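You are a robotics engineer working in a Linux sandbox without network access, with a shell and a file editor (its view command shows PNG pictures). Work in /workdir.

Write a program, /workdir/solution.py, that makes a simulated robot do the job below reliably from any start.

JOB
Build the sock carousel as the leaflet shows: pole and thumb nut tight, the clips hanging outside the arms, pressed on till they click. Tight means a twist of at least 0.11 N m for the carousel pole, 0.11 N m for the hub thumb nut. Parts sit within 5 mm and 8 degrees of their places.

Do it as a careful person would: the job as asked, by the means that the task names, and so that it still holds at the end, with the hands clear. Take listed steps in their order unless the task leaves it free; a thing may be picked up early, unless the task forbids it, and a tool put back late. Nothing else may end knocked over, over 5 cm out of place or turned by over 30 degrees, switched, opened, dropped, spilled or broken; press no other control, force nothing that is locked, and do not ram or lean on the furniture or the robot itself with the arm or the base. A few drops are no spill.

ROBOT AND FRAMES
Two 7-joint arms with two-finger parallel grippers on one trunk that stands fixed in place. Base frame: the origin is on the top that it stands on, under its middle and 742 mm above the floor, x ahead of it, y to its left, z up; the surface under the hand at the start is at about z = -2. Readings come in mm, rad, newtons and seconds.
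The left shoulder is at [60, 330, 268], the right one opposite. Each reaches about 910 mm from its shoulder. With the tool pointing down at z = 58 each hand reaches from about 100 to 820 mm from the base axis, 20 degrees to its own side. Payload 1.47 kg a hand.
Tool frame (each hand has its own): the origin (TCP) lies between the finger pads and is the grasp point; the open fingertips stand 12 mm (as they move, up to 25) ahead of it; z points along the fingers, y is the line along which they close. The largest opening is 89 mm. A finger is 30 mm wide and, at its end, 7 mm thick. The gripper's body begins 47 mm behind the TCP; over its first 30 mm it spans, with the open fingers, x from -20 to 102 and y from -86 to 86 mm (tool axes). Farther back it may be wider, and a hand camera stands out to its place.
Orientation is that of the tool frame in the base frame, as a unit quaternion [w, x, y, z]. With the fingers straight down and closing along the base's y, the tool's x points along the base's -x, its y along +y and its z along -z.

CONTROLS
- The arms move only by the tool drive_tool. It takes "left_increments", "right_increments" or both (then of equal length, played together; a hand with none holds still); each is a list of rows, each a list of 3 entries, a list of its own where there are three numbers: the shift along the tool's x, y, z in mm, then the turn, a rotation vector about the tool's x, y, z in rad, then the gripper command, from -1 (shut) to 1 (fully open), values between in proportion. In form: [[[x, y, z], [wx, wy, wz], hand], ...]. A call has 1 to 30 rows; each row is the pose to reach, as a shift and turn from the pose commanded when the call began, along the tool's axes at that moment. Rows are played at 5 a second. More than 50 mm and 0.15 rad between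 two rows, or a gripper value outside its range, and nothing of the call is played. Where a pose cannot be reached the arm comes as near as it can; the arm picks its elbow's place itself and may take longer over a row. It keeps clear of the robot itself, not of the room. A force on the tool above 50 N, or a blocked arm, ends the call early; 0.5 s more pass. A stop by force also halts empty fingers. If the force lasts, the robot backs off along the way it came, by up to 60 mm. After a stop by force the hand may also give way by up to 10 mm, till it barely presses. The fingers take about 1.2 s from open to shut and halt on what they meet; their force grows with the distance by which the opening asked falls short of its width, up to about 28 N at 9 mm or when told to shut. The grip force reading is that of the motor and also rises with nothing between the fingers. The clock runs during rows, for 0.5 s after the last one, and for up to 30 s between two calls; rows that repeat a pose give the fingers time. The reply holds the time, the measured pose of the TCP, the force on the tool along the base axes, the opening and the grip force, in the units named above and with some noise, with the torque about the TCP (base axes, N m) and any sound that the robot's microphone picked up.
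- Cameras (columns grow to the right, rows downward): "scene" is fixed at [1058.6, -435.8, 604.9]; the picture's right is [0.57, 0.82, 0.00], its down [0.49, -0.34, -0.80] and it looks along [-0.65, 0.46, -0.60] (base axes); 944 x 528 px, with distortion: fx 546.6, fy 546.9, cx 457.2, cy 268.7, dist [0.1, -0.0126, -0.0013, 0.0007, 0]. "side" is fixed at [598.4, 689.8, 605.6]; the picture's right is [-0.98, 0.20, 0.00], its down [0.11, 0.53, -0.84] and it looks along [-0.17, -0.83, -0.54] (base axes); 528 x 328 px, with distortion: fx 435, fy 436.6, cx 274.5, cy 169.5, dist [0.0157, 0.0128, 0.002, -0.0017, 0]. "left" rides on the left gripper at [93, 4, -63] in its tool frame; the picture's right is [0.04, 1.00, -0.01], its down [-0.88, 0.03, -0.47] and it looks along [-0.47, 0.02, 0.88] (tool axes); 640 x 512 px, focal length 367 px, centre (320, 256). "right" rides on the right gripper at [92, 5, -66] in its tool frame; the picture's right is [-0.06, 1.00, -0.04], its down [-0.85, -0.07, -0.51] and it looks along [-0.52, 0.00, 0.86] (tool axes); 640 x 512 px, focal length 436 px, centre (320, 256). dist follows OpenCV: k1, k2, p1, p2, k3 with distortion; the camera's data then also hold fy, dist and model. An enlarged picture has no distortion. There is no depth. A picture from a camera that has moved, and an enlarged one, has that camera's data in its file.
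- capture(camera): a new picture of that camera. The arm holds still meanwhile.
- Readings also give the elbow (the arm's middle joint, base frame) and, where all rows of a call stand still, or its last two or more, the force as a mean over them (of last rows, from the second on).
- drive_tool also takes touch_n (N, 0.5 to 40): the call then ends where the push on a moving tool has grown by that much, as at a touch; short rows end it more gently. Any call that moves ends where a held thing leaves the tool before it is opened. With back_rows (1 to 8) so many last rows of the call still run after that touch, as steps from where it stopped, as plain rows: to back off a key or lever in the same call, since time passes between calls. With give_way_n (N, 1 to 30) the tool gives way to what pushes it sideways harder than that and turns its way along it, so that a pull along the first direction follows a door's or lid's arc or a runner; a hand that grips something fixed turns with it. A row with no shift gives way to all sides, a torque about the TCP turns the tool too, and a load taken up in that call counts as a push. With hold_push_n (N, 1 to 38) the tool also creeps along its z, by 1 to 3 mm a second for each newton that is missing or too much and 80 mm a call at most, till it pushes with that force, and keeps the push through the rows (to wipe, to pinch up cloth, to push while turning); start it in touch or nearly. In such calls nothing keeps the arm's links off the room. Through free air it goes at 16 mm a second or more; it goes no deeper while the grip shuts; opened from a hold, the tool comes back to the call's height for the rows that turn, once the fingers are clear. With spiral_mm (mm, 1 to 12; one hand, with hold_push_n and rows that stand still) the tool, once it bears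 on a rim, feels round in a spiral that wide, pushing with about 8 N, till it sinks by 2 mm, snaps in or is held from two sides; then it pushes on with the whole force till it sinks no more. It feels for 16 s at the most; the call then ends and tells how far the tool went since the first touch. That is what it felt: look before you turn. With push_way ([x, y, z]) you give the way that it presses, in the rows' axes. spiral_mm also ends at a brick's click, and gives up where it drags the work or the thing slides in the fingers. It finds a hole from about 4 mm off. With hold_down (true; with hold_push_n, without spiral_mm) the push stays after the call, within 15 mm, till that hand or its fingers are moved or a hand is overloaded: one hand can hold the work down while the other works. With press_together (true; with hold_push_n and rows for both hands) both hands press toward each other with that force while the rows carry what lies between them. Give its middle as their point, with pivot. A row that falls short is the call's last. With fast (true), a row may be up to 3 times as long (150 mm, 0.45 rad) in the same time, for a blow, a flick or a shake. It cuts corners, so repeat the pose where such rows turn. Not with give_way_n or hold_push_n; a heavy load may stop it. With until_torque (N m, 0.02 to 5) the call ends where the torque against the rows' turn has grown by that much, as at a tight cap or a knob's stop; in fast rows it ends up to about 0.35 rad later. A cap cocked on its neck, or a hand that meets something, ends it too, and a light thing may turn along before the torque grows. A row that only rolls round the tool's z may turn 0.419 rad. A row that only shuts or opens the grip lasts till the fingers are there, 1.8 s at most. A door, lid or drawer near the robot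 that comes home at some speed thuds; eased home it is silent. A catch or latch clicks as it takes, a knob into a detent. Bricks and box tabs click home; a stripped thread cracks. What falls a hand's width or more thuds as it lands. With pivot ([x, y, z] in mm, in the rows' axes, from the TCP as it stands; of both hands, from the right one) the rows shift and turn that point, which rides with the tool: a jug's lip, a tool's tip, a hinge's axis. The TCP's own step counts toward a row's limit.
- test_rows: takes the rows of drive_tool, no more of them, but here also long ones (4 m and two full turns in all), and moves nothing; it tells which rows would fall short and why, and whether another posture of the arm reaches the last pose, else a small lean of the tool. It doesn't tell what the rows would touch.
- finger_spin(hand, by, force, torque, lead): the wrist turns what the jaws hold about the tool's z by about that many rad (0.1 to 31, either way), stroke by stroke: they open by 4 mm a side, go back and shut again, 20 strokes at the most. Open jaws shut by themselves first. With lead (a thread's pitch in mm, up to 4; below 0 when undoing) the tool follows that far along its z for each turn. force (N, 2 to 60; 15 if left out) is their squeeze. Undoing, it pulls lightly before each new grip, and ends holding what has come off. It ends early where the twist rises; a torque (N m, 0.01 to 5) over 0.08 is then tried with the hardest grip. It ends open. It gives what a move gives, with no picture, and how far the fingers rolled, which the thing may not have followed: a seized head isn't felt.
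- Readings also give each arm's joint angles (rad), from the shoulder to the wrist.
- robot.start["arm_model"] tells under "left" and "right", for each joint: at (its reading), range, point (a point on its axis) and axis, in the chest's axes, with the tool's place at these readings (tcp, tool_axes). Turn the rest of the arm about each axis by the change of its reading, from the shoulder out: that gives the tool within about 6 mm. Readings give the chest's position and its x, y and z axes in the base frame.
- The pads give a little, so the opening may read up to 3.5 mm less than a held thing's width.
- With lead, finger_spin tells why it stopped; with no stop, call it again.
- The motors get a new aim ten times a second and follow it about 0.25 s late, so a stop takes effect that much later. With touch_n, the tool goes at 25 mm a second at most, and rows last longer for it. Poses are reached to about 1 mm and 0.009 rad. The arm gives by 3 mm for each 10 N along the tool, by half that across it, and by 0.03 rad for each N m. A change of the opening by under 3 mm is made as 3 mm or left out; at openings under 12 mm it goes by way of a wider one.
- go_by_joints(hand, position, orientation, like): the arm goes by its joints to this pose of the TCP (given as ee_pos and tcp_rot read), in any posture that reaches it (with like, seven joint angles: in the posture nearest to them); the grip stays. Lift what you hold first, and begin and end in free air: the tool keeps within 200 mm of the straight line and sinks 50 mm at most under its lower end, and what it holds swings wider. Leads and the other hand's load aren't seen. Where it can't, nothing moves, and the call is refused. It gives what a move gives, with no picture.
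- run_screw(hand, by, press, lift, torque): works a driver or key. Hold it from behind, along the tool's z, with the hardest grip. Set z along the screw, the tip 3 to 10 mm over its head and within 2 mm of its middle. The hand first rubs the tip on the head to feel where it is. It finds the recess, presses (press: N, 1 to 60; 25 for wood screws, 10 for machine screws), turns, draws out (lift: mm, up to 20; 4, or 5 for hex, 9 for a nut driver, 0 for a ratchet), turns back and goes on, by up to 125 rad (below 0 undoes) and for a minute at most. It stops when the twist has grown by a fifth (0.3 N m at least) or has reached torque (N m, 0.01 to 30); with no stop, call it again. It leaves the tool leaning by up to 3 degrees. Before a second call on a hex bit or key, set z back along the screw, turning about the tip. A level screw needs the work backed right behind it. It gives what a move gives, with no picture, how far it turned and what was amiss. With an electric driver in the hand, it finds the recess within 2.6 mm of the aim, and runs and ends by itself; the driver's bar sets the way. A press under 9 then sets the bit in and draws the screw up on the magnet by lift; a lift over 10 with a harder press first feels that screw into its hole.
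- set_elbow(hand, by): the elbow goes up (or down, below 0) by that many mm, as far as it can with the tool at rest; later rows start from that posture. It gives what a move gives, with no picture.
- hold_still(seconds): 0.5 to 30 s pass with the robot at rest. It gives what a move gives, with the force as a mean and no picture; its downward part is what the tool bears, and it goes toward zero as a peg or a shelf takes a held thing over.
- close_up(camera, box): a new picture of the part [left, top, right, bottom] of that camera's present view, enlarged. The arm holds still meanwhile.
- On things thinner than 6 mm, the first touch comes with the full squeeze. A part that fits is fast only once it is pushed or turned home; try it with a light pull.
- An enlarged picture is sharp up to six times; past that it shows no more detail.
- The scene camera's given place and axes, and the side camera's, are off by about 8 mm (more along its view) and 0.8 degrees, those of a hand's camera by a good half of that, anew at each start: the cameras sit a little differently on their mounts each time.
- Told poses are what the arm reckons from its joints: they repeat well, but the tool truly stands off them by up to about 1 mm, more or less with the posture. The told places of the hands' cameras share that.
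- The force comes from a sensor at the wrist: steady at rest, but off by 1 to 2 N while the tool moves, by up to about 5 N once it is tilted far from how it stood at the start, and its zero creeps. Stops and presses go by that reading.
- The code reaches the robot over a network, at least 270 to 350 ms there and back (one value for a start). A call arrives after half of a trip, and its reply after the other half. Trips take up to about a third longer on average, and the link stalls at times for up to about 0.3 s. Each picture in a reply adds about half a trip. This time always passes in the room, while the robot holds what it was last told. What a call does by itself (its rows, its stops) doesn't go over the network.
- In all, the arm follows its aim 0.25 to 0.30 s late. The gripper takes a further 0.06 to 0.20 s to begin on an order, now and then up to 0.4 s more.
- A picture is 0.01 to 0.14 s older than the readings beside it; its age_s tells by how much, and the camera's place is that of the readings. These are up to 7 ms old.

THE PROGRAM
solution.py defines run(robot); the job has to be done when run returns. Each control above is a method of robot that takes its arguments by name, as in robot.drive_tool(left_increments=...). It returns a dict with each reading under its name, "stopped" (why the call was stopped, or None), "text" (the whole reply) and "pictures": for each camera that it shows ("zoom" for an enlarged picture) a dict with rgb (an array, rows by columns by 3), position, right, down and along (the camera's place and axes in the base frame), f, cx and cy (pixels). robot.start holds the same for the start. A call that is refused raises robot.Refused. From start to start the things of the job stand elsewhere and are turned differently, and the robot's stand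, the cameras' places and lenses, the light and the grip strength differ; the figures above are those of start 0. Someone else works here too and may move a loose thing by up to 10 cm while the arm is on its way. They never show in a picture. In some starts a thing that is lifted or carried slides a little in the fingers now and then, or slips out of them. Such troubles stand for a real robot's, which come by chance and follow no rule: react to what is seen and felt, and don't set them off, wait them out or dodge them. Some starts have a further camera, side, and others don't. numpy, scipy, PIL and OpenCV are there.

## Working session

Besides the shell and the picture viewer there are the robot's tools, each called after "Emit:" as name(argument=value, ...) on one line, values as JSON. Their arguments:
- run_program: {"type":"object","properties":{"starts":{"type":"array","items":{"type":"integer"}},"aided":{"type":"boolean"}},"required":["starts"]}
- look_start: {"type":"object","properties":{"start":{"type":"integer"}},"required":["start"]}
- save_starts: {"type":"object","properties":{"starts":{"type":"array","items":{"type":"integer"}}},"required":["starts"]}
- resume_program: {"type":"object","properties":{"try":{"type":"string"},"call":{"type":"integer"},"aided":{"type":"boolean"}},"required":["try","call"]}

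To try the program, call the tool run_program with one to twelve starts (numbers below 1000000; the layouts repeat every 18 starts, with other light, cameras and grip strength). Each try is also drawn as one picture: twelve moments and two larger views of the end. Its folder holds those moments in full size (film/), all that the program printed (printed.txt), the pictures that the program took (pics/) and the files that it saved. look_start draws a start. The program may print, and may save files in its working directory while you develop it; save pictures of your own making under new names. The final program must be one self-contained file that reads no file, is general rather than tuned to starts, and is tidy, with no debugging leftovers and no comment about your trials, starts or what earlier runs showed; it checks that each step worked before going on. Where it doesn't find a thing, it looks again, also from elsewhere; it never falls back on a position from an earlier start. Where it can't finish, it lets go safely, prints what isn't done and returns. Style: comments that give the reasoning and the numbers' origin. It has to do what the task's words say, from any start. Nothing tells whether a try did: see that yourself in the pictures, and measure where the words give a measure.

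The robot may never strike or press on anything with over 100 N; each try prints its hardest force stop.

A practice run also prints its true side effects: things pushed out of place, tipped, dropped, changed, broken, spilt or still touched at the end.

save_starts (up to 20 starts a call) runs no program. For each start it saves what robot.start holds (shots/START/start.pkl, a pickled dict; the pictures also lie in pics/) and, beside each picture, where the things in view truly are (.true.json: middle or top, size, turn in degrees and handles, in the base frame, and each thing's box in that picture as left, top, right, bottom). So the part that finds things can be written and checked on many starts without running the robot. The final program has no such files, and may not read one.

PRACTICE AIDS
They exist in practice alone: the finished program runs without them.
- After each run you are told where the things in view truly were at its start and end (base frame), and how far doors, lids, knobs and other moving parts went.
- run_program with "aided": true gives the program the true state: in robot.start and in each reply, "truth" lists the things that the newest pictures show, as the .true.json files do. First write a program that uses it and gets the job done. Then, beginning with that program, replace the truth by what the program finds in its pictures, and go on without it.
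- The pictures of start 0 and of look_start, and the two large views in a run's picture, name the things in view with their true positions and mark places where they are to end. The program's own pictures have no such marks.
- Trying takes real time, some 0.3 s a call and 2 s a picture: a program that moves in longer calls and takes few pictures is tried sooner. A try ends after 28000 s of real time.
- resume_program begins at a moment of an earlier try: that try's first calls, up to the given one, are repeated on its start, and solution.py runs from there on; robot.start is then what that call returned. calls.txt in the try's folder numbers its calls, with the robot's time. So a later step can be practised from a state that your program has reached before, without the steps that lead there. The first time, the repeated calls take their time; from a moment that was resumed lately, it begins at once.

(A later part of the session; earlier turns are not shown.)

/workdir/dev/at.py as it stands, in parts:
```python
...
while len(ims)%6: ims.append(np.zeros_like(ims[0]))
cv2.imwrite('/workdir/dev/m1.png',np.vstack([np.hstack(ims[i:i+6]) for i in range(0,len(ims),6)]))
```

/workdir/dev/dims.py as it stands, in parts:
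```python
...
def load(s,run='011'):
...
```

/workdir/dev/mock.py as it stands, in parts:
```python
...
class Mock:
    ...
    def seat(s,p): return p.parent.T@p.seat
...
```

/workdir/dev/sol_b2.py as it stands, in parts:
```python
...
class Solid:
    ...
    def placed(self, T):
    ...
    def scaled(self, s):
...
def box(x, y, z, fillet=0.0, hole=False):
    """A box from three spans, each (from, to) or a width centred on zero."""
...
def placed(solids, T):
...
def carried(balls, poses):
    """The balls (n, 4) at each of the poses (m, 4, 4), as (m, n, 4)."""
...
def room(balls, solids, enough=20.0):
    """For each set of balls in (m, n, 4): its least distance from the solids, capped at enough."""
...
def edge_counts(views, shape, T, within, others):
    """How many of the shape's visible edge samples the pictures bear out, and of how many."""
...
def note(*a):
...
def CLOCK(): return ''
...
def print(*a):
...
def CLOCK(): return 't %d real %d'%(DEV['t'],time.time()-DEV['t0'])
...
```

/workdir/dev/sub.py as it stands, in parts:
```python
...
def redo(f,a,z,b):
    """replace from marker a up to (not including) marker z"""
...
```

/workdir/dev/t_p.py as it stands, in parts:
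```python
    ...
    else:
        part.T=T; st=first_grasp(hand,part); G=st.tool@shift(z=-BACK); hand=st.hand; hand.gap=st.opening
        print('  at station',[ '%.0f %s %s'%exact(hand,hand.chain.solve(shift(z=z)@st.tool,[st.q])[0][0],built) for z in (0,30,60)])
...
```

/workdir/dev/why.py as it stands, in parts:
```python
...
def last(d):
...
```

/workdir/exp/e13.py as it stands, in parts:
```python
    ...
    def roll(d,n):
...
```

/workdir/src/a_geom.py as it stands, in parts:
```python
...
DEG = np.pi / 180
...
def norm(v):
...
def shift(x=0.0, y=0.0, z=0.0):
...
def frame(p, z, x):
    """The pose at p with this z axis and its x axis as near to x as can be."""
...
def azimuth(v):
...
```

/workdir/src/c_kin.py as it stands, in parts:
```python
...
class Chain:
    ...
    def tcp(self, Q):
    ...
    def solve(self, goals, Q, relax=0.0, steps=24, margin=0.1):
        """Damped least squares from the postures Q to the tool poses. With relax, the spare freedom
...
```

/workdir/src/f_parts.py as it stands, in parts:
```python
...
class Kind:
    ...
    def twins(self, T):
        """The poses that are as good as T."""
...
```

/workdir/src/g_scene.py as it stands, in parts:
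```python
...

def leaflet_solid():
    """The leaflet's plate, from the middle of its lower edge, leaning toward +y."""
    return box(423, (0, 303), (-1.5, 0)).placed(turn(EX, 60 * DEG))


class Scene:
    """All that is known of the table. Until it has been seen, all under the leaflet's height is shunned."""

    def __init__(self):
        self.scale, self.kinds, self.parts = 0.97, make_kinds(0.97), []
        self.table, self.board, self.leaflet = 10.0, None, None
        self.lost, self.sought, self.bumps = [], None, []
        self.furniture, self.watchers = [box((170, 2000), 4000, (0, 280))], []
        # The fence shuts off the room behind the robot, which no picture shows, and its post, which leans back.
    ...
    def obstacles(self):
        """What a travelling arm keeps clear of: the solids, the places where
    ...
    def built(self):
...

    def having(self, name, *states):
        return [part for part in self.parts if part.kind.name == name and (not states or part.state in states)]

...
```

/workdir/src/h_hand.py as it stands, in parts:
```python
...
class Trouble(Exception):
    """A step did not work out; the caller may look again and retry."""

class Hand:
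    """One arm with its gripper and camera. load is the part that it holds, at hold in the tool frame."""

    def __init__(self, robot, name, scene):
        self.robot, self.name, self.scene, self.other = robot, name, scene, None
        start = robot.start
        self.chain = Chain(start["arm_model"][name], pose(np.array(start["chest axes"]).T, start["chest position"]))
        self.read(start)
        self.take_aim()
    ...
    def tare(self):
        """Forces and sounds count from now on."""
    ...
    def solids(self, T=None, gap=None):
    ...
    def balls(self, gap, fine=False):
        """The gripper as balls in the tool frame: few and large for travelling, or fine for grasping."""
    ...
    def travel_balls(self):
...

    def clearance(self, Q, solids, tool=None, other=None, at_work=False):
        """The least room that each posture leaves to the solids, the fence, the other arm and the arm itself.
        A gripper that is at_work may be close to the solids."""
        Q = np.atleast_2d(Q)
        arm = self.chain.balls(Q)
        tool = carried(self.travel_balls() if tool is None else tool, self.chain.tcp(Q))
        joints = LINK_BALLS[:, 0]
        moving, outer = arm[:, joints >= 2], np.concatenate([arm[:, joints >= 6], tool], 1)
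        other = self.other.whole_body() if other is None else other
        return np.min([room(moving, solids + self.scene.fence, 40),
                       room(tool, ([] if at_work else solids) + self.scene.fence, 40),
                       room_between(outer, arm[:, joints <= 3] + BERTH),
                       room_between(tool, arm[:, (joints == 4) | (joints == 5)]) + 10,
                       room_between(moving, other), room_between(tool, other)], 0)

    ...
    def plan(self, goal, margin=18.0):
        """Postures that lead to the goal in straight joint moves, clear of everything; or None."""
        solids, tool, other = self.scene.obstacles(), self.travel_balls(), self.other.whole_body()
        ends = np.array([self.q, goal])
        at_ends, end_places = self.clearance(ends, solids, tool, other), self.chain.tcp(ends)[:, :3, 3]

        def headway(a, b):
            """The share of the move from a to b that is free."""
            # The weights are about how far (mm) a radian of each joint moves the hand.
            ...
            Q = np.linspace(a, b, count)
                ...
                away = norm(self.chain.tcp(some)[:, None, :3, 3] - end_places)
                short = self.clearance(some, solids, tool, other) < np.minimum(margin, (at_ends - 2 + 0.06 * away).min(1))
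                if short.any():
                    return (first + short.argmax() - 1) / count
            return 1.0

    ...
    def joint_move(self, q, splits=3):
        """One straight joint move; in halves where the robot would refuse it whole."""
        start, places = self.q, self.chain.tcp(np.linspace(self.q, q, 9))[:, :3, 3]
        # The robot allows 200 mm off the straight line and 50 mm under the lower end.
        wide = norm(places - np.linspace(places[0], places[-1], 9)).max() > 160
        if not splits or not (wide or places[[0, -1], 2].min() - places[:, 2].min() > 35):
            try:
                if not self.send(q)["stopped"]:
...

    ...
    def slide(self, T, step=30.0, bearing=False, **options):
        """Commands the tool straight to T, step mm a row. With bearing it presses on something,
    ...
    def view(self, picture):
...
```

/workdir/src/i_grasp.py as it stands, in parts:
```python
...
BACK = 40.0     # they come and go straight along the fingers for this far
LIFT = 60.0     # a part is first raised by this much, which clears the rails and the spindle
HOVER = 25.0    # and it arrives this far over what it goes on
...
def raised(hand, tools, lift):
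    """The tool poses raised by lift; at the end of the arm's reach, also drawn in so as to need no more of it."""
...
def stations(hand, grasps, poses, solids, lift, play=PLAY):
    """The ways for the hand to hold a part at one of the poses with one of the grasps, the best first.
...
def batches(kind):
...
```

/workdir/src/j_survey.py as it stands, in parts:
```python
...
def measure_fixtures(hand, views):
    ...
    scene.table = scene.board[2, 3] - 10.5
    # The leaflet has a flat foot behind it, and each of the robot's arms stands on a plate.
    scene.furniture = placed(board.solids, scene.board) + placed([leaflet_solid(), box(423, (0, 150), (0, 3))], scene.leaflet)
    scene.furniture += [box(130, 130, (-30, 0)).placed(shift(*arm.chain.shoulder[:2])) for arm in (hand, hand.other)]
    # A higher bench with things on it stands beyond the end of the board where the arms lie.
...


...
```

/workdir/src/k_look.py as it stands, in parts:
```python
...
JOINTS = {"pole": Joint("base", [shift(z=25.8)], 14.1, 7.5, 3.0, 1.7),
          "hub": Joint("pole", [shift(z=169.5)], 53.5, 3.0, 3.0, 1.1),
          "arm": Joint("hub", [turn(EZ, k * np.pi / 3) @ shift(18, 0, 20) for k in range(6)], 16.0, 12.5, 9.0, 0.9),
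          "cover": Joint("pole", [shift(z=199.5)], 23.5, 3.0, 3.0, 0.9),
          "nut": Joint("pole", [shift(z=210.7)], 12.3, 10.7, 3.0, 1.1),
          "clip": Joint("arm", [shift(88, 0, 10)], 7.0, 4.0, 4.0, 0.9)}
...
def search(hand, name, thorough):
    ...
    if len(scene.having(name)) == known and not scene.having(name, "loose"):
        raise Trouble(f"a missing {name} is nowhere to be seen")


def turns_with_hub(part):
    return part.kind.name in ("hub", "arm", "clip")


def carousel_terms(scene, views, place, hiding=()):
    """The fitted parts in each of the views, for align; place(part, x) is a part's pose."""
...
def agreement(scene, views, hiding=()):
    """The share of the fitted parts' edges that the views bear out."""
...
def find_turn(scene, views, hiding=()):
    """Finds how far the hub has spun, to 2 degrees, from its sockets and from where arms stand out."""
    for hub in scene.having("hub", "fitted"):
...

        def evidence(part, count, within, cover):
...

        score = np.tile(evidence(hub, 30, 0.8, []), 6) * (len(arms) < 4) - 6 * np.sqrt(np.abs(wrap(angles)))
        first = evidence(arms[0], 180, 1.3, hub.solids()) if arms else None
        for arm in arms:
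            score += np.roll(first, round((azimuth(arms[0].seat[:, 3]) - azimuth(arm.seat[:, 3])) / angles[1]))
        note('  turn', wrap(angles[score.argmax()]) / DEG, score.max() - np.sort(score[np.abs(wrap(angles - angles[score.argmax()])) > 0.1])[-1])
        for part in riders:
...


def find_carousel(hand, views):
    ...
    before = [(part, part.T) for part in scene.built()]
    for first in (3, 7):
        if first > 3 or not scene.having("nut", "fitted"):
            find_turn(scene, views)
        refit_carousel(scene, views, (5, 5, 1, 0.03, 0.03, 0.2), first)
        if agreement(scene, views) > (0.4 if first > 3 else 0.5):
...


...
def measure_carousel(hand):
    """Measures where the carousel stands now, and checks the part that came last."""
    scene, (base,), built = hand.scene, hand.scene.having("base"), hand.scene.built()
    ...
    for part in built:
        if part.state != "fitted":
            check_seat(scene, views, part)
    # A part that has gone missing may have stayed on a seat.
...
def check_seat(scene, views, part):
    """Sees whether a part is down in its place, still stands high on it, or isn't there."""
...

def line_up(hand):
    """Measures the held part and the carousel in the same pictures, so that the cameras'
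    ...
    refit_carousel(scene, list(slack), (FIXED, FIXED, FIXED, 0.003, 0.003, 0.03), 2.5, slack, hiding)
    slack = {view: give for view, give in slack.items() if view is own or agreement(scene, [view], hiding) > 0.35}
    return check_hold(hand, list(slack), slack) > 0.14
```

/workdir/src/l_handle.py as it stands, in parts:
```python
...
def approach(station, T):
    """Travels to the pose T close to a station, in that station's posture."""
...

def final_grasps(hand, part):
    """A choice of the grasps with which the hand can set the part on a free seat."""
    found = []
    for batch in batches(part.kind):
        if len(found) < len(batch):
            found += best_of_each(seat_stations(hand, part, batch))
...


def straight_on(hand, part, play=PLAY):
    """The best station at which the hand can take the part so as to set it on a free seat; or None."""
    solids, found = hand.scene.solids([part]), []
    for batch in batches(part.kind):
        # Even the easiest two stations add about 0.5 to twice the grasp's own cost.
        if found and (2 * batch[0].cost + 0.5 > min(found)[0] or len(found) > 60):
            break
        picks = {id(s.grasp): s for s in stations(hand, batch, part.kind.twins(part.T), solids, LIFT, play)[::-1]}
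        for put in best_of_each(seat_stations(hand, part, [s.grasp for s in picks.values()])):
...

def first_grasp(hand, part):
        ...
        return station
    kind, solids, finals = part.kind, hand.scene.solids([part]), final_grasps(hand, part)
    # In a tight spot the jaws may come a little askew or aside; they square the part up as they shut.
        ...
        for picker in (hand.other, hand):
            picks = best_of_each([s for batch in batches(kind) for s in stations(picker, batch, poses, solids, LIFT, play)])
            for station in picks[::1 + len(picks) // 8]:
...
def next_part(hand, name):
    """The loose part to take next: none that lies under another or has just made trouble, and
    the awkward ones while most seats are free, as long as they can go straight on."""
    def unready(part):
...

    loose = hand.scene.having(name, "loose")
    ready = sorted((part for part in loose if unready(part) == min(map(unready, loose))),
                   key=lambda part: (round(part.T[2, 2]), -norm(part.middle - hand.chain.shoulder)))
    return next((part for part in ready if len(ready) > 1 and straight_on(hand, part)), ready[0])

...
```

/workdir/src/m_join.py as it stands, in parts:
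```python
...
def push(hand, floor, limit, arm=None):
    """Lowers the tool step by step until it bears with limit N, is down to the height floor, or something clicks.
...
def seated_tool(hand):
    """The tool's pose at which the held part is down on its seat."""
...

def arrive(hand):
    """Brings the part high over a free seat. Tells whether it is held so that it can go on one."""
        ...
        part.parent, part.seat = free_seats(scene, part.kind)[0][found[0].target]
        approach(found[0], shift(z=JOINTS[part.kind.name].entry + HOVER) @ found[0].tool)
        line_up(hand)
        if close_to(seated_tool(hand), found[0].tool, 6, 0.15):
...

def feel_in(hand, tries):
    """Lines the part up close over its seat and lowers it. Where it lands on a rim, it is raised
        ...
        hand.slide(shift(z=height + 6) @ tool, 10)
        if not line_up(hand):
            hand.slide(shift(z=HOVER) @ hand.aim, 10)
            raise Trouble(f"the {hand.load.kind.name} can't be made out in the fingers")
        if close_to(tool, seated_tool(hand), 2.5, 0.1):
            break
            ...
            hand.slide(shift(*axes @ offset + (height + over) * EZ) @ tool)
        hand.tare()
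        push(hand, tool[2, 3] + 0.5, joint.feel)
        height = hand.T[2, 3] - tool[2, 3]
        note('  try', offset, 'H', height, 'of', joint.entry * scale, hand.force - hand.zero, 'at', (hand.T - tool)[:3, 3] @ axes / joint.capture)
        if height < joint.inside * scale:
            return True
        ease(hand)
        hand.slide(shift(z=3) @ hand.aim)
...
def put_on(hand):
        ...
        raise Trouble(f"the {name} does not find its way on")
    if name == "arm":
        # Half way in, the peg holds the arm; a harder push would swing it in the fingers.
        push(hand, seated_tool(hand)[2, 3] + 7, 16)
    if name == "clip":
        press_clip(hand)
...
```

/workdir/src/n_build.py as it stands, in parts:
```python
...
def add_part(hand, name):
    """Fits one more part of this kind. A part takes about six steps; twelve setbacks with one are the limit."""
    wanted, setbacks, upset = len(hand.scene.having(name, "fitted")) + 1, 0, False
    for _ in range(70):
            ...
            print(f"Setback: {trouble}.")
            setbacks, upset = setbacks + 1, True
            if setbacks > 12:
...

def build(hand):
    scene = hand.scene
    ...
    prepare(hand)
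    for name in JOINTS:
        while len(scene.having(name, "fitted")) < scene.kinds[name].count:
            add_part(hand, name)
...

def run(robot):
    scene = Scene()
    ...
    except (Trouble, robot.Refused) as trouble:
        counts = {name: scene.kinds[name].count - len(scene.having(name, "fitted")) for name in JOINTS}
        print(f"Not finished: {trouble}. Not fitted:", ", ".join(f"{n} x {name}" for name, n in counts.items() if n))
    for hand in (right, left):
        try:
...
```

```bash
cd /workdir && grep -n "def overlap" -A6 src/*.py | cut -c1-200; cat > /tmp/ed1.py <<'EOF'
import sys; sys.path.insert(0,'/workdir/dev'); from sub import *

# 1. arm insertion
sub('m_join','''def feel_in(hand, tries):''','''def sinks_in(hand, level):
    """Lowers the held part on to what is under it, toward the tool's level when seated. Tells whether it goes in."""
    joint = JOINTS[hand.load.kind.name]
    hand.tare()
    push(hand, level + 0.5, joint.feel)
    height = hand.T[2, 3] - level
    if height > joint.inside * hand.scene.scale or hand.load.kind.name != "arm":
        return height < joint.inside * hand.scene.scale
    # Half way in, the peg holds the arm; a harder push would swing it in the fingers. On a rim it sinks no more.
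    push(hand, level + 7, 16)
    return hand.T[2, 3] - level < max(9.5, height - 1)


def feel_in(hand, tries):''')
sub('m_join','''        if not line_up(hand):
            hand.slide(shift(z=HOVER) @ hand.aim, 10)
            raise Trouble(f"the {hand.load.kind.name} can't be made out in the fingers")
''','''        if not line_up(hand):
            back_off(hand, f"the {hand.load.kind.name} can't be made out in the fingers")
''')
sub('m_join','''        hand.tare()
        push(hand, tool[2, 3] + 0.5, joint.feel)
        height = hand.T[2, 3] - tool[2, 3]
        note('  try', offset, 'H', height, 'of', joint.entry * scale, hand.force - hand.zero, 'at', (hand.T - tool)[:3, 3] @ axes / joint.capture)
        if height < joint.inside * scale:
            return True
''','''        if hand.T[2, 3] - tool[2, 3] > max(height, joint.entry * scale) + 4.5:
            back_off(hand, f"something is in the way of the {hand.load.kind.name}")
        inside = sinks_in(hand, tool[2, 3])
        height = hand.T[2, 3] - tool[2, 3]
        note('  try', offset, 'H', height, 'of', joint.entry * scale, hand.force - hand.zero, 'at', (hand.T - tool)[:3, 3] @ axes / joint.capture, '' if inside else 'MISS')
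        if inside:
            return True
''')
sub('m_join','''    if name == "arm":
        # Half way in, the peg holds the arm; a harder push would swing it in the fingers.
        push(hand, seated_tool(hand)[2, 3] + 7, 16)
''','')
sub('m_join','''            hand.slide(shift(z=HOVER) @ hand.aim, 10)
            raise Trouble("the clip is not on its pin")
''','''            back_off(hand, "the clip is not on its pin")
''')
sub('m_join','''        hand.slide(shift(z=HOVER) @ hand.aim, 10)
        raise Trouble(f"the {name} does not find its way on")
''','''        back_off(hand, f"the {name} does not find its way on")
''')

# 4. line_up
sub('k_look','''def line_up(hand):''','''def back_off(hand, why):
    """Lifts the held part away from its seat and gives the step up."""
    hand.slide(shift(z=HOVER) @ hand.aim, 10)
    raise Trouble(why)


def line_up(hand):''')
sub('k_look','''    slack = {view: give for view, give in slack.items() if view is own or agreement(scene, [view], hiding) > 0.35}
''','''    shares = {view: agreement(scene, [view], hiding) for view in slack}
    if max(shares.values()) < 0.33:
        back_off(hand, "the carousel has been moved")
    slack = {view: give for view, give in slack.items() if view is own or shares[view] > 0.35}
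''')

# 2. find_turn
sub('k_look','''from its sockets and from where arms stand out."""''','''from its sockets, from where arms stand out and where clips hang."""''')
sub('k_look','''        first = evidence(arms[0], 180, 1.3, hub.solids()) if arms else None
        for arm in arms:
            score += np.roll(first, round((azimuth(arms[0].seat[:, 3]) - azimuth(arm.seat[:, 3])) / angles[1]))
''','''        for alike in filter(None, (arms, scene.having("clip", "set", "fast", "fitted"))):
            # What speaks for one of them speaks for the others, so many sixths of a turn on.
            first = evidence(alike[0], 180, 1.3, hub.solids())
            for part in alike:
                sixths = (azimuth(alike[0].middle - hub.middle) - azimuth(part.middle - hub.middle)) / (60 * DEG)
                score += np.roll(first, 30 * round(sixths))
''')
sub('k_look','''    for first in (3, 7):
        if first > 3 or not scene.having("nut", "fitted"):
            find_turn(scene, views)
''','''    for first in (3, 7):
        find_turn(scene, views)
''')

# 3. clips are checked anew
sub('k_look','''        if part.state != "fitted":
            check_seat(scene, views, part)''','''        if part.state != "fitted" or part.kind.name == "clip":
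            check_seat(scene, views, part)''')
sub('k_look','''and checks the part that came last."""''','''and checks the part that came last and all the clips."""''')
sub('n_build','''def build(hand):''','''def unfitted(scene):
    """The names of the parts that are still to be fitted, in the leaflet's order."""
    return [name for name in JOINTS for _ in range(scene.kinds[name].count - len(scene.having(name, "fitted")))]


def build(hand):''')
redo('n_build','''    for name in JOINTS:
        while len''','def run(robot):','''    tried = False
    # There are sixteen parts, and a few may have to be fitted twice.
    for _ in range(22):
        if not unfitted(scene):
            if tried:
                return
            # Pressing on the arms' ends may have worked a thread loose, and a twist on the nut tries both.
            scene.having("nut")[0].state, tried = "set", True
        name = unfitted(scene)[0]
        add_part(hand, name)
        note('== done', name, CLOCK())
    raise Trouble("parts keep coming off")


''')
sub('n_build','''        counts = {name: scene.kinds[name].count - len(scene.having(name, "fitted")) for name in JOINTS}
        print(f"Not finished: {trouble}. Not fitted:", ", ".join(f"{n} x {name}" for name, n in counts.items() if n))
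''','''        print(f"Not finished: {trouble}. Not fitted: {', '.join(unfitted(scene))}.")
''')

# 7. give up sooner
sub('h_hand','''class Hand:''','''class Missing(Trouble):
    """A search all round did not find a part."""


class Hand:''')
sub('k_look','raise Trouble(f"a missing {name} is nowhere','raise Missing(f"a missing {name} is nowhere')
sub('n_build','''A part takes about six steps; twelve setbacks with one are the limit."""''','''A part takes about six steps;
    twelve setbacks with one are the limit, and a search in vain counts as four."""''')
sub('n_build','setbacks, upset = setbacks + 1, True','setbacks, upset = setbacks + (4 if isinstance(trouble, Missing) else 1), True')

# 6. pegs
sub('g_scene','''def leaflet_solid():''','''def peg_solids():
    """The six pegs on the clips' rail, in the board's frame."""
    return [box(5, 5, (46, 55)).placed(shift(130 + 38 * k, -41)) for k in range(6)]


def leaflet_solid():''')
sub('j_survey','''    # The leaflet has a flat foot behind it, and each of the robot's arms stands on a plate.
    scene.furniture = placed(board.solids, scene.board) + placed([leaflet_solid(), box(423, (0, 150), (0, 3))], scene.leaflet)
''','''    scene.furniture = placed([*board.solids, *(s.scaled(scene.scale) for s in peg_solids())], scene.board)
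    # The leaflet has a flat foot behind it, and each of the robot's arms stands on a plate.
    scene.furniture += placed([leaflet_solid(), box(423, (0, 150), (0, 3))], scene.leaflet)
''')
EOF
./py /tmp/ed1.py; sed -n 1,25p src/c_kin.py; sed -n 229,290p src/j_survey.py
```

```text
src/e_fit.py:183:def overlap(shape, T, solids):
src/e_fit.py-184-    """How deep the shape at T would reach into the solids."""
src/e_fit.py-185-    points = apply(T, shape.core)
src/e_fit.py-186-    return -min([s.distance(points).min() for s in solids] + [0])
src/e_fit.py-187-
src/e_fit.py-188-
src/e_fit.py-189-def best_fit(views, shape, guesses, first, last, others=(), sigma=(10, 10, 10, 0.3, 0.3, 0.3), mated=False):
# --------------------------------------------------------------------------
# The robot's own shape and kinematics.
# --------------------------------------------------------------------------

FULL_GAP = 89.0

# Balls round the links of an arm that stands straight up (all joints zero),
# from its shoulder: (joints before it, x, y, z, radius), sized from pictures.
LINK_BALLS = np.array([
    (0, 0, 0, -260, 50), (0, 0, 0, -215, 50), (0, 0, 0, -170, 50), (0, 0, 0, -125, 50),
    (1, 0, 0, -70, 54), (1, 0, 20, 0, 52), (1, 0, -45, 0, 54),
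    (2, 0, -40, 65, 52), (2, 0, -15, 125, 54),
    (3, 0, 0, 185, 49), (3, 25, -15, 240, 54), (3, 52, -45, 293, 52), (4, 52, 25, 293, 48),
    (4, 15, 20, 350, 50), (4, -25, 5, 405, 50),
    (5, -25, 0, 460, 44), (5, -25, 0, 515, 44), (5, -25, 35, 575, 40), (5, -25, 45, 635, 42),
    (6, -30, -15, 635, 44), (6, -101, 0, 610, 44), (6, -101, 0, 665, 44), (7, -101, 0, 720, 43)], float)


# The robot itself stops a hand about 30 mm short of any link, and twice as far
# from the other arm's stand and shoulder, so for each other the links count as thicker.
BERTH = np.array([0, 0, 0, 21.0])
WIDE_BERTH = BERTH + np.outer(LINK_BALLS[:, 0] <= 3, (0, 0, 0, 36))


def tip_reach(gap):

def find_parts(scene, views, around, radius, level, doubt=0.0):
    """Adds the missing parts that the views show within the radius, lying on or a little over the level.
    The kinds come in such an order that a place is taken before a likeness could claim it.
    doubt raises the bar, for views that may well not show the part at all."""
    def admit(kind, found, bar):
        for sure, T in found:
            if (scene.lacks(kind.name) and sure > bar and vacant(scene, kind, T)
                    and overlap(kind.shape, T, scene.solids()) < 3 and not adopt(scene, kind, T)):
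                scene.parts.append(Part(kind, T))
                note('found', kind.name, sure, scene.parts[-1].middle, T[2, 2])

    for kind in scene.kinds.values():
        if scene.lacks(kind.name):
            admit(kind, recognise(kind, views, level, around, radius, 2 * kind.count + 3, 0.5, scene.solids()), kind.proof + doubt)
    for kind in scene.kinds.values():
        if scene.lacks(kind.name):
            admit(kind, recognise_leaning(scene, kind, views, level, around, radius), kind.proof + 0.15)


def tour(hand, stops=((-300, -40), (-300, 130), (330, 30), (150, 40), (-60, 40)), distance=350, elevation=68):
    """Three pictures of each of the stops, given as places on the board; by default they cover it and its margins."""
    points = apply(hand.scene.board, [(x, y, 10) for x, y in stops])
    return [view for point in points if point[0] > 60 for view in hand.look_round(point, distance, 3, elevation)]


def place_watcher(watcher, hand):
    """Finds a fixed camera's true place from the board and the parts. Tells whether that worked."""
    scene, (base,) = hand.scene, hand.scene.having("base")
    view, pivot = watcher.snap(base.middle, 280, hand), shift(*base.middle)
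    # Its told place and direction put things up to 40 mm off, so begin with the base alone.
    guesses = [shift(x, y) @ base.T for x, y in itertools.product(range(-50, 51, 25), repeat=2)]
    _, T = best_fit([view], base.kind.shape, guesses, 15, 1.0, sigma=(20, 20, *[FIXED] * 4))
    view.T = shift(*(base.T - T)[:3, 3]) @ view.T
    things = [(part.kind.shape, part.T, scene.solids([part])) for part in scene.parts]
    things.append((Shape([s.scaled(scene.scale) for s in board_solids()], 4), scene.board, ()))
    x = align([(view, shape, lambda x, T=T: nudged(pivot, x) @ inv(pivot) @ T, others) for shape, T, others in things],
              (10, 10, 10, 0.015, 0.015, 0.015), narrowing(12, 0.6))
    watcher.whole.T = view.T = pivot @ inv(nudged(pivot, x)) @ view.T
    met, total = np.sum([edge_counts([view], shape, T, 0.8, others) for shape, T, others in things], 0)
    note('watcher', watcher.name, met / total, int(total), (view.T - view.told)[:3, 3], apart(view.T, view.told)[1] / DEG, LOOK([view], base.kind, base.T))
    return met / total > 0.45


def survey(hand):
    """Finds everything, and returns the hand that is nearer to the board: it does the building."""
    scene = hand.scene
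    views = overview(hand)
    if norm(hand.other.chain.shoulder - scene.board[:3, 3]) < norm(hand.chain.shoulder - scene.board[:3, 3]) - 50:
        hand = hand.other
        views = overview(hand)
    views += tour(hand)
    if not any(calibrate(hand, views, point) for point in orange_discs(scene, views)):
        raise Trouble("the hub can't be made out")
    measure_fixtures(hand, views)
    find_parts(scene, views, scene.board[:3, 3], 500, scene.table)
    hand.rest()
    watchers = [Watcher(hand.robot, name) for name in ("scene", "side") if name in hand.robot.start["pictures"]]
    # Enlarged six times, a camera should give two pixels to the millimetre.
    scene.watchers = [each for each in watchers if each.whole.px_per_mm(scene.board[:3, 3]) > 0.33 and place_watcher(each, hand)]
    return hand
```

```bash
cd /workdir && grep -n "def edge_counts" -A22 src/e_fit.py; cat dev/t_f.py; cat dev/look.py
```

```text
166:def edge_counts(views, shape, T, within, others):
167-    """How many of the shape's visible edge samples the pictures bear out, and of how many."""
168-    met, total = 0.0, 8.0
169-    for view in views:
170-        visible = shape.visible(view, T, others)
171-        if len(visible[0]) >= 4:
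172-            edges = Edges(view, shape, T, within, visible)
173-            weight = np.where(edges.outer | shape.rim[edges.index], 1.0, 0.4)
174-            met += (weight * edges.strength * (np.abs(edges.offset) < edges.reach)).sum()
175-            total += weight.sum()
176-    return met, total
177-
178-
179-def support(views, shape, T, within=0.5, others=()):
180-    return np.divide(*edge_counts(views, shape, T, within, others))
181-
182-
183-def overlap(shape, T, solids):
184-    """How deep the shape at T would reach into the solids."""
185-    points = apply(T, shape.core)
186-    return -min([s.distance(points).min() for s in solids] + [0])
187-
188-
from look import *
import re
for d in sys.argv[1:]:
    ns=re.findall(r'seat (?:clip|nut) .*#(\d+)',open(rundir(d)+'log.txt').read()); out=[]
    for n in ns[-5:]:
        V,part,T,sc=look(d,n)
        out.append(' '.join('%.2f'%fit_on_seat(p.kind,V,p.parent.T@p.seat,sc.solids([p]),[p.T])[0] for p in sc.having('clip','fitted')))
    print(d,' | '.join(out))
from lib import *
def rundir(d): return f'/tmp/mock{d[1:]}/' if d[0]=='m' else sorted(glob.glob(f'/workdir/runs/*{d}' if '_' in d else f'/workdir/runs/*_start{d}'))[-1]+'/'
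def SC0():
    import lib; m=lib.make_kinds; lib.make_kinds=lambda s:None; d=Scene().__dict__; lib.make_kinds=m; return d
def look(d,n,hands=False):
    P,name,T,st=pickle.load(open(rundir(d)+f'look{n}.pkl','rb'))
    V=[unpack(dict(p,rgb=cv2.imdecode(p['jpg'],1))) for p in P]; sc=Scene.__new__(Scene); sc.__dict__.update(SC0()); H=[]
    if hands:
        class R: start=start_of(int(rundir(d)[:-1].split('start')[-1].split('mock')[-1])%18)
        H=[Hand(R,k,sc) for k in ('right','left')]; H[0].other,H[1].other=H[::-1]
    RESTORE(st,sc,H); sc.fence.append(box((-2000, -650), (-600, 250), (-200, 330)).placed(sc.board)); k=sc.kinds[name]; part=min(sc.having(name),key=lambda p:norm(p.middle-apply(T,k.shape.middle))-1e4*(p.state=='held'))
    return (V,part,T,sc,*H)
if __name__=='__main__':
    ims=[]; a=[x for x in sys.argv[1:] if x[0]!='-']
    for x in a:
        d,n=x.split(':'); V,p,T,sc=look(d,n)
        ims+=[label(v.rgb.copy() if '-raw' in sys.argv else draw(v,p.kind.shape,T,others=sc.solids([p])),x) for v in V]
    tile(ims,min(3,len(ims)),w=None if len(ims)<3 else 480)
```

```bash
cd /workdir && cat > /tmp/ed2.py <<'EOF'
import sys; sys.path.insert(0,'/workdir/dev'); from sub import *
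sub('k_look','''        if part.state != "fitted" or part.kind.name == "clip":
''','''        shown = part.kind.name == "clip" and edge_counts(views, part.kind.shape, part.T, 0.5, scene.solids([part]))[1] > 50
        if part.state != "fitted" or shown:
''')
sub('k_look','the part that came last and all the clips."""','the part that came last and the clips in view."""')
# 5a
sub('k_look','''def turns_with_hub(part):
    return part.kind.name in ("hub", "arm", "clip")


''','')
sub('g_scene','''class Scene:''','''def turns_with_hub(part):
    return part.kind.name in ("hub", "arm", "clip")


class Scene:''')
sub('g_scene','''    def having(self''','''    def wheel(self):
        """The solids of the hub and of all that it carries. It spins at the lightest touch."""
        return [s for part in self.built() if turns_with_hub(part) for s in part.solids()]

    def having(self''')
sub('l_handle','''def final_grasps(hand, part):''','''def pick_stations(hand, part, grasps, poses, play):
    """The stations for lifting a loose part, the best first. It helps if the arm stays well away from the wheel."""
    found = stations(hand, grasps, poses, hand.scene.solids([part]), LIFT, play)
    if not found:
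        return []
    tools = np.array([station.tool for station in found])
    gripper = carried(hand.balls(max(station.opening for station in found)), tools)
    body = np.concatenate([hand.chain.balls([station.q for station in found]), gripper], 1)
    moves = (0, -BACK * tools[:, None, :, 2], (0, 0, LIFT, 0))
    free = np.min([room(body + move, hand.scene.wheel(), 30) for move in moves], 0)
    return sorted((s._replace(cost=s.cost + (30 - gap) / 10) for s, gap in zip(found, free)), key=lambda station: station.cost)


def final_grasps(hand, part):''')
sub('l_handle','''    solids, found = hand.scene.solids([part]), []
    for batch in batches(part.kind):
        # Even''','''    found = []
    for batch in batches(part.kind):
        # Even''')
sub('l_handle','''or len(found) > 60):''','''or (len(found) > 60 and min(found)[0] < 4)):''')
sub('l_handle','stations(hand, batch, part.kind.twins(part.T), solids, LIFT, play)[::-1]','pick_stations(hand, part, batch, part.kind.twins(part.T), play)[::-1]')
sub('l_handle','kind, solids, finals = part.kind, hand.scene.solids([part]), final_grasps(hand, part)','kind, finals = part.kind, final_grasps(hand, part)')
sub('l_handle','stations(picker, batch, poses, solids, LIFT, play)','pick_stations(picker, part, batch, poses, play)')
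# 5e
sub('l_handle','''    the awkward ones while most seats are free, as long as they can go straight on."""''','''    the awkward ones (toppled, under the wheel, far off) early, as long as they can go straight on."""''')
sub('l_handle','''    loose = hand.scene.having(name, "loose")
    ready = sorted((part for part in loose if unready(part) == min(map(unready, loose))),
                   key=lambda part: (round(part.T[2, 2]), -norm(part.middle - hand.chain.shoulder)))
''','''    def ease_of(part):
        from_pole = norm((part.middle - hand.scene.having("base")[0].middle)[:2])
        return round(part.T[2, 2]), from_pole > 155, -norm(part.middle - hand.chain.shoulder)

    loose = hand.scene.having(name, "loose")
    ready = sorted((part for part in loose if unready(part) == min(map(unready, loose))), key=ease_of)
''')
# 5b
sub('h_hand','''        ends = np.array([self.q, goal])
        at_ends, end_places = self.clearance(ends, solids, tool, other), self.chain.tcp(ends)[:, :3, 3]

''','''        ends, wheel = np.array([self.q, goal]), self.scene.wheel()

        def rooms(Q):
            return np.column_stack([self.clearance(Q, solids, tool, other), self.room_from(wheel, Q) - 12])

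        at_ends, end_places = rooms(ends), self.chain.tcp(ends)[:, :3, 3]

''')
sub('h_hand','''                short = self.clearance(some, solids, tool, other) < np.minimum(margin, (at_ends - 2 + 0.06 * away).min(1))
''','''                short = (rooms(some) < np.minimum(margin, (at_ends - 2 + 0.06 * away[..., None]).min(1))).any(1)
''')
sub('h_hand','''clear of everything; or None."""''','''clear of everything and more so of the wheel; or None."""''')
sub('h_hand','''    def clearance(self, Q''','''    def room_from(self, solids, Q):
        """The least distance of the arm, the gripper and its load from the solids, in each posture."""
        return room(np.concatenate([self.chain.balls(Q), carried(self.travel_balls(), self.chain.tcp(Q))], 1), solids, 52)

    def clearance(self, Q''')
# 5d
sub('h_hand','''in halves where the robot would refuse it whole."""
        start, places = self.q, self.chain.tcp(np.linspace(self.q, q, 9))[:, :3, 3]
        # The robot allows 200 mm off the straight line and 50 mm under the lower end.
        wide = norm(places - np.linspace(places[0], places[-1], 9)).max() > 160
        if not splits or not (wide or places[[0, -1], 2].min() - places[:, 2].min() > 35):
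''','''in halves where the robot would refuse it whole, or might stray too far from it."""
        start, Q = self.q, np.linspace(self.q, q, 9)
        places = self.chain.tcp(Q)[:, :3, 3]
        # The robot allows 200 mm off the straight line and 50 mm under the lower end.
        wide = norm(places - np.linspace(places[0], places[-1], 9)).max() > 160
        low = places[[0, -1], 2].min() - places[:, 2].min() > 35
        cramped = np.abs(q - start).max() > 0.5 and self.room_from(self.scene.wheel(), Q).min() < 25
        if not splits or not (wide or low or cramped):
''')
# 5c
sub('m_join','''        approach(found[0], shift(z=JOINTS[part.kind.name].entry + HOVER) @ found[0].tool)
''','''        come_over(found[0], shift(z=JOINTS[part.kind.name].entry + HOVER) @ found[0].tool)
''')
sub('m_join','''def arrive(hand):''','''def higher(hand, T, q):
    """The pose BACK over T, if the arm gets there freely from its posture q at T; or None."""
    above = raised(hand, T, BACK)
    (up,), (reached,) = hand.chain.solve(above, [q])
    free = hand.clearance(np.linspace(q, up, 3), hand.scene.obstacles())
    return above if reached and np.abs(up - q).max() < 0.5 and free.min() > min(free[0] - 1, 18) else None


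def come_over(station, T):
    """Travels to the pose T over the carousel. Joint moves stray by some millimetres,
    so they begin and end well above it, and the hand goes straight from there."""
    hand = station.hand
    above = higher(hand, hand.aim, hand.q)
    if above is not None and hand.room_from([s for part in hand.scene.built() for s in part.solids()], hand.q)[0] < 25:
        hand.slide(above, 20)
    above = higher(hand, T, hand.chain.solve(T, [station.q])[0][0])
    approach(station, T if above is None else above)
    if above is not None:
        hand.slide(T, 20)


def arrive(hand):''')
EOF
./py /tmp/ed2.py; cat dev/lib.py | head -20; (timeout 500 ./py dev/t_p.py 125:38 136:63 138:83 138:82 > dev/o1.txt 2>&1 & timeout 500 ./py dev/t_p.py 88:50 95:39 123:92 > dev/o2.txt 2>&1; wait); cat dev/o1.txt dev/o2.txt | cut -c1-220
```

```text
import glob,pickle,sys,os,json,time
os.chdir("/workdir"); sys.path.insert(0,"/workdir/dev")
for f in sorted(glob.glob('/workdir/src/*_*.py')): exec(compile(open(f).read(),f,'exec'))
from truths import truth as true_things
np.set_printoptions(precision=2,suppress=True,linewidth=180)
def start_of(s): return pickle.load(open(f'/workdir/shots/{s}/start.pkl','rb'))
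def tile(ims,cols,out='dev/m1.png',w=None):
    if w: ims=[cv2.resize(i,(w,int(i.shape[0]*w/i.shape[1])),interpolation=cv2.INTER_AREA if w<i.shape[1] else cv2.INTER_CUBIC) for i in ims]
    h=max(i.shape[0] for i in ims); w=max(i.shape[1] for i in ims)
    M=np.zeros((h*((len(ims)+cols-1)//cols),w*cols,3),np.uint8)
    for k,i in enumerate(ims):
        if i.ndim==2: i=np.dstack([i]*3)
        M[(k//cols)*h:(k//cols)*h+i.shape[0],(k%cols)*w:(k%cols)*w+i.shape[1]]=i
    cv2.imwrite(out,M[...,::-1])
def label(im,t,at=(4,16),col=(255,0,0),s=.5): cv2.putText(im,str(t),(int(at[0]),int(at[1])),cv2.FONT_HERSHEY_SIMPLEX,s,col,1,cv2.LINE_AA); return im
def unpack(p,fix=None):
    v=View(p,fix,p.get('white',1.0),[Solid(*b) for b in p['blockers']])
    if fix is None: v.T=p['T']
    return v
def draw(view,shape,T,im=None,S=1.0,others=(),col=None,within=0.4):
125:38 from 56 grip11 arm to 10 load pole [40.   9.8]
    ['54 grip11 arm', '10 load pole'] 0.0s
    ['54 grip11 arm', '10 load pole'] 0.0s
    ['54 grip11 arm', '10 load pole'] 0.0s
  at station ['23 link16 arm', '23 link19 arm', '28 link19 arm']
136:63 from 217 link6 arm to 12 link16 arm [ 26.7 -21.9]
    ['58 grip12 arm', '12 link16 arm'] 0.2s
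    ['58 grip12 arm', '12 link16 arm'] 0.2s
    ['58 grip12 arm', '12 link16 arm'] 0.2s
138:83 from 3 grip13 arm to 27 load pole [ 4.7 25.4]
    ['2 grip13 arm', '34 grip13 arm', '27 load pole'] 0.7s
    ['3 grip13 arm', '22 load pole'] 1.7s
    ['2 grip13 arm', '24 load pole'] 0.6s
  at station ['78 grip12 arm', '56 grip12 arm', '37 grip12 arm']
138:82 from 29 grip9 arm to 78 grip12 arm [30.2 20.6]
    ['30 grip9 arm'] 0.0s
88:50 from 92 grip13 hub to 10 load pole [40.   9.4]
    ['61 grip13 arm', '10 load pole'] 0.0s
    ['61 grip13 arm', '10 load pole'] 0.0s
    ['61 grip13 arm', '10 load pole'] 0.0s
95:39 from -1 load arm to 10 load pole [-1.5  9.3]
    ['0 load pole'] 0.0s
  at station ['27 grip13 clip', '25 grip13 clip', '25 grip13 clip']
123:92 from 36 grip13 arm to 63 grip13 clip [36.8 20.9]
    ['37 grip13 arm', '26 grip3 clip', '36 grip0 clip'] 0.4s
    ['29 grip11 arm', '24 grip11 arm', '45 grip0 clip'] 0.3s
    ['36 grip11 arm', '37 grip4 clip'] 0.4s
```

```bash
cd /workdir && cat > /tmp/ed3.py <<'EOF'
import sys; sys.path.insert(0,'/workdir/dev'); from sub import *
redo('l_handle','''    tools = np.array([station.tool for station in found])''','def final_grasps','''    tools, Q = np.array([station.tool for station in found]), np.array([station.q for station in found])
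    free = np.min([hand.room_from(hand.scene.wheel(), hand.chain.solve(poses, Q)[0])
                   for poses in (tools, tools @ shift(z=-BACK), raised(hand, tools, LIFT))], 0)
    return sorted((s._replace(cost=s.cost + max(30 - gap, 0) / 10) for s, gap in zip(found, free)), key=lambda s: s.cost)


''')
sub('l_handle','''hand.chain.solve(poses, Q)[0])
                   for poses in (''','''hand.chain.solve(there, Q)[0])
                   for there in (''')
EOF
./py /tmp/ed3.py; sed -i 's/hand=st.hand; hand.gap=st.opening/hand=st.hand; hand.gap=st.opening; hand.other.q=hand.other.rest_posture(); print(hand.name,st.cost,st.grasp.cost,st.grasp.T[:3,3],st.tool[:3,2])/' dev/t_p.py; (timeout 500 ./py dev/t_p.py 136:63 138:82 > dev/o1.txt 2>&1 & timeout 500 ./py dev/t_p.py 123:92 > dev/o2.txt 2>&1; wait); cat dev/o1.txt dev/o2.txt | cut -c1-220; grep -h "seize clip" runs/037_start1{23,36,38}/log.txt | cut -c1-200; grep -n "def grasps_of\|def make_grasps\|Grasp(" src/f_parts.py
```

```text
right 2.8676732267416707 1.1135988412419113 [22.9  0.  25.6] [-0.8  0.5  0. ]
  at station ['16 link16 arm', '24 link19 arm', '28 link19 arm']
136:63 from 217 link6 arm to 15 link16 arm [40.  15.1]
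    ['15 link16 arm'] 0.0s
right 2.0150745869743836 1.6327522756192963 [ 6.3  0.  32.4] [-0.6 -0.5 -0.7]
  at station ['78 grip12 arm', '56 grip12 arm', '37 grip12 arm']
138:82 from 29 grip9 arm to 78 grip12 arm [30.2 20.6]
    ['30 grip9 arm'] 0.0s
right 3.001311674121277 2.484235875594323 [25.6  0.  24.7] [-0.2  0.9 -0.2]
  at station ['27 grip13 clip', '25 grip13 clip', '25 grip13 clip']
123:92 from 36 grip13 arm to 63 grip13 clip [36.8 20.9]
    ['37 grip13 arm', '26 grip3 clip', '36 grip0 clip'] 0.4s
    ['29 grip11 arm', '24 grip11 arm', '45 grip0 clip'] 0.3s
    ['36 grip11 arm', '37 grip4 clip'] 0.4s
seize clip right cost 2.36 grasp [7.9 -1.7 34.7] [0.0 0.4 -0.9] [-0.0 0.9 0.4] w 29.8 tool z [0.4 -0.0 -0.9]
seize clip right cost 1.49 grasp [7.9 -6.5 30.9] [0.0 0.3 -1.0] [-0.0 1.0 0.3] w 29.8 tool z [0.2 0.2 -1.0]
seize clip right cost 1.48 grasp [7.9 -6.5 30.9] [0.0 0.3 -1.0] [-0.0 1.0 0.3] w 29.8 tool z [0.2 0.1 -1.0]
seize clip right cost 1.19 grasp [7.9 -0.0 28.7] [0.0 0.0 -1.0] [-0.0 1.0 0.0] w 29.8 tool z [-0.0 0.1 -1.0]
seize clip right cost 1.67 grasp [7.9 9.0 30.2] [0.0 0.0 -1.0] [-0.0 1.0 0.0] w 29.8 tool z [0.0 -0.0 -1.0]
seize clip right cost 2.13 grasp [7.9 15.6 30.0] [-0.0 -0.3 -1.0] [-0.0 1.0 -0.3] w 29.8 tool z [-0.3 -0.0 -1.0]
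seize clip right cost 1.77 grasp [4.0 0.0 29.0] [0.0 0.0 -1.0] [1.0 0.0 0.0] w 13.9 tool z [-0.0 0.0 -1.0]
seize clip right cost 3.17 grasp [7.9 -22.8 25.0] [0.0 1.0 -0.3] [-0.0 0.3 1.0] w 29.8 tool z [0.2 0.1 -1.0]
seize clip left cost 3.84 grasp [15.7 -24.7 -27.5] [0.0 1.0 0.3] [0.0 0.3 -1.0] w 12.7 tool z [-0.1 0.3 -1.0]
seize clip right cost 2.40 grasp [7.9 -12.6 28.3] [0.0 0.5 -0.9] [-0.0 -0.9 -0.5] w 29.8 tool z [-0.0 0.6 -0.8]
seize clip right cost 1.25 grasp [7.7 -0.0 30.1] [0.0 0.0 -1.0] [-0.0 1.0 0.0] w 28.7 tool z [-0.1 0.1 -1.0]
seize clip right cost 1.32 grasp [7.7 -0.0 28.6] [0.0 0.0 -1.0] [-0.0 -1.0 -0.0] w 28.7 tool z [-0.1 0.0 -1.0]
seize clip right cost 1.96 grasp [7.7 -0.0 31.6] [0.0 0.0 -1.0] [-0.0 1.0 0.0] w 28.7 tool z [0.1 -0.1 -1.0]
seize clip right cost 1.17 grasp [7.7 -0.0 28.6] [0.0 0.0 -1.0] [-0.0 1.0 0.0] w 28.7 tool z [-0.1 0.0 -1.0]
seize clip right cost 1.20 grasp [7.7 -0.0 28.6] [0.0 0.0 -1.0] [-0.0 1.0 0.0] w 28.7 tool z [-0.0 0.0 -1.0]
seize clip right cost 1.41 grasp [7.7 9.0 28.6] [0.0 0.0 -1.0] [-0.0 -1.0 -0.0] w 28.7 tool z [-0.1 0.1 -1.0]
seize clip right cost 1.87 grasp [7.7 10.1 31.1] [-0.0 -0.4 -0.9] [-0.0 0.9 -0.4] w 28.7 tool z [-0.2 -0.3 -0.9]
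seize clip right cost 1.84 grasp [12.8 0.0 28.5] [-0.4 0.0 -0.9] [0.9 0.0 -0.4] w 13.4 tool z [-0.2 0.2 -1.0]
seize clip right cost 1.56 grasp [7.6 2.5 31.5] [0.0 0.3 -1.0] [-0.0 1.0 0.3] w 28.4 tool z [0.3 0.0 -1.0]
seize clip right cost 1.50 grasp [7.6 -6.6 30.7] [0.0 0.3 -1.0] [-0.0 -1.0 -0.3] w 28.4 tool z [0.2 0.2 -1.0]
seize clip right cost 1.23 grasp [7.6 -0.0 28.5] [0.0 0.0 -1.0] [-0.0 1.0 0.0] w 28.4 tool z [0.0 0.0 -1.0]
seize clip right cost 1.23 grasp [7.6 -0.0 28.5] [0.0 0.0 -1.0] [-0.0 1.0 0.0] w 28.4 tool z [0.0 0.1 -1.0]
seize clip right cost 1.22 grasp [7.6 -0.0 28.5] [0.0 0.0 -1.0] [-0.0 1.0 0.0] w 28.4 tool z [0.0 0.0 -1.0]
seize clip right cost 2.02 grasp [7.6 1.7 34.4] [-0.0 -0.4 -0.9] [-0.0 0.9 -0.4] w 28.4 tool z [-0.4 -0.1 -0.9]
71:        self.grasps = [Grasp(*row) for row in rows]
```

```bash
cd /workdir && cat > /tmp/ed4.py <<'EOF'
import sys; sys.path.insert(0,'/workdir/dev'); from sub import *
sub('l_handle','s.cost + max(30 - gap, 0) / 10)','s.cost + max(1.4 - gap / 20, 0) ** 2)')
sub('l_handle','''or (len(found) > 60 and min(found)[0] < 4)):''','''or len(found) > 60):''')
EOF
./py /tmp/ed4.py; (timeout 500 ./py dev/t_p.py 136:63 138:82 > dev/o1.txt 2>&1 & timeout 500 ./py dev/t_p.py 123:92 > dev/o2.txt 2>&1; wait); cat dev/o1.txt dev/o2.txt | cut -c1-220; grep -n "#63 " -A4 runs/037_start136/log.txt | cut -c1-200; grep -n "steadied" -B7 runs/03[67]_start*/log.txt | grep inspect | sed 's/runs.\(03._start[0-9]*\).*#\([0-9]*\).*/\1:\2/' | tr '\n' ' '
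```

```text
right 1.7946380522700245 1.1135988412419113 [22.9  0.  25.6] [-0.8  0.5  0. ]
  at station ['16 link16 arm', '24 link19 arm', '28 link19 arm']
136:63 from 217 link6 arm to 15 link16 arm [40.  15.1]
    ['15 link16 arm'] 0.0s
right 2.0128172086699863 1.54738700487018 [ 2.5  0.  33.1] [-0.5 -0.4 -0.8]
  at station ['58 grip12 arm', '37 grip12 arm', '20 grip12 arm']
138:82 from 29 grip9 arm to 55 grip12 arm [30.2 28.8]
    ['28 grip9 arm'] 0.0s
right 2.8649446277435393 1.8456389689777042 [23.1  0.  25.6] [-0.2  0.7 -0.7]
  at station ['22 grip12 clip', '15 grip12 clip', '8 grip10 clip']
123:92 from 36 grip13 arm to 42 grip12 clip [36.8 24.1]
    ['34 grip4 arm', '42 grip12 clip'] 0.2s
    ['39 grip11 arm', '42 grip12 clip'] 0.2s
    ['36 grip11 arm', '32 grip3 clip'] 0.2s
439:inspect arm 3 0.83 moved 1.33 0.04 [408.3 41.9 160.6] up -0.04 #63 c671 E[-1.7  0.9  0.6] 92/90 yaw81
440-  meeting 0.95 0.04
441-seize arm right cost 2.21 grasp [22.9 0.0 25.6] [0.4 0.0 -0.9] [-0.9 0.0 -0.4] w 11.5 tool z [-0.8 0.5 0.0]
442-  still there 0.66 78 [0.2 -0.1 -0.3]
443-  shut [0.0 0.5 0.4] gap 11.5 [-1.5 1.3 0.4]
036_start111:3 036_start111:4 036_start111:5 036_start111:6 036_start112:3 036_start112:4 036_start114:5 036_start114:6 036_start115:3 036_start115:4 036_start116:3 036_start116:4 036_start121:5 036_start121:6 036_start122:5 036_start122:6 036_start122:7 036_start122:8 037_start128:5 037_start128:6 037_start132:5 037_start132:6 037_start133:3 037_start133:4 037_start136:5 037_start136:6 
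```

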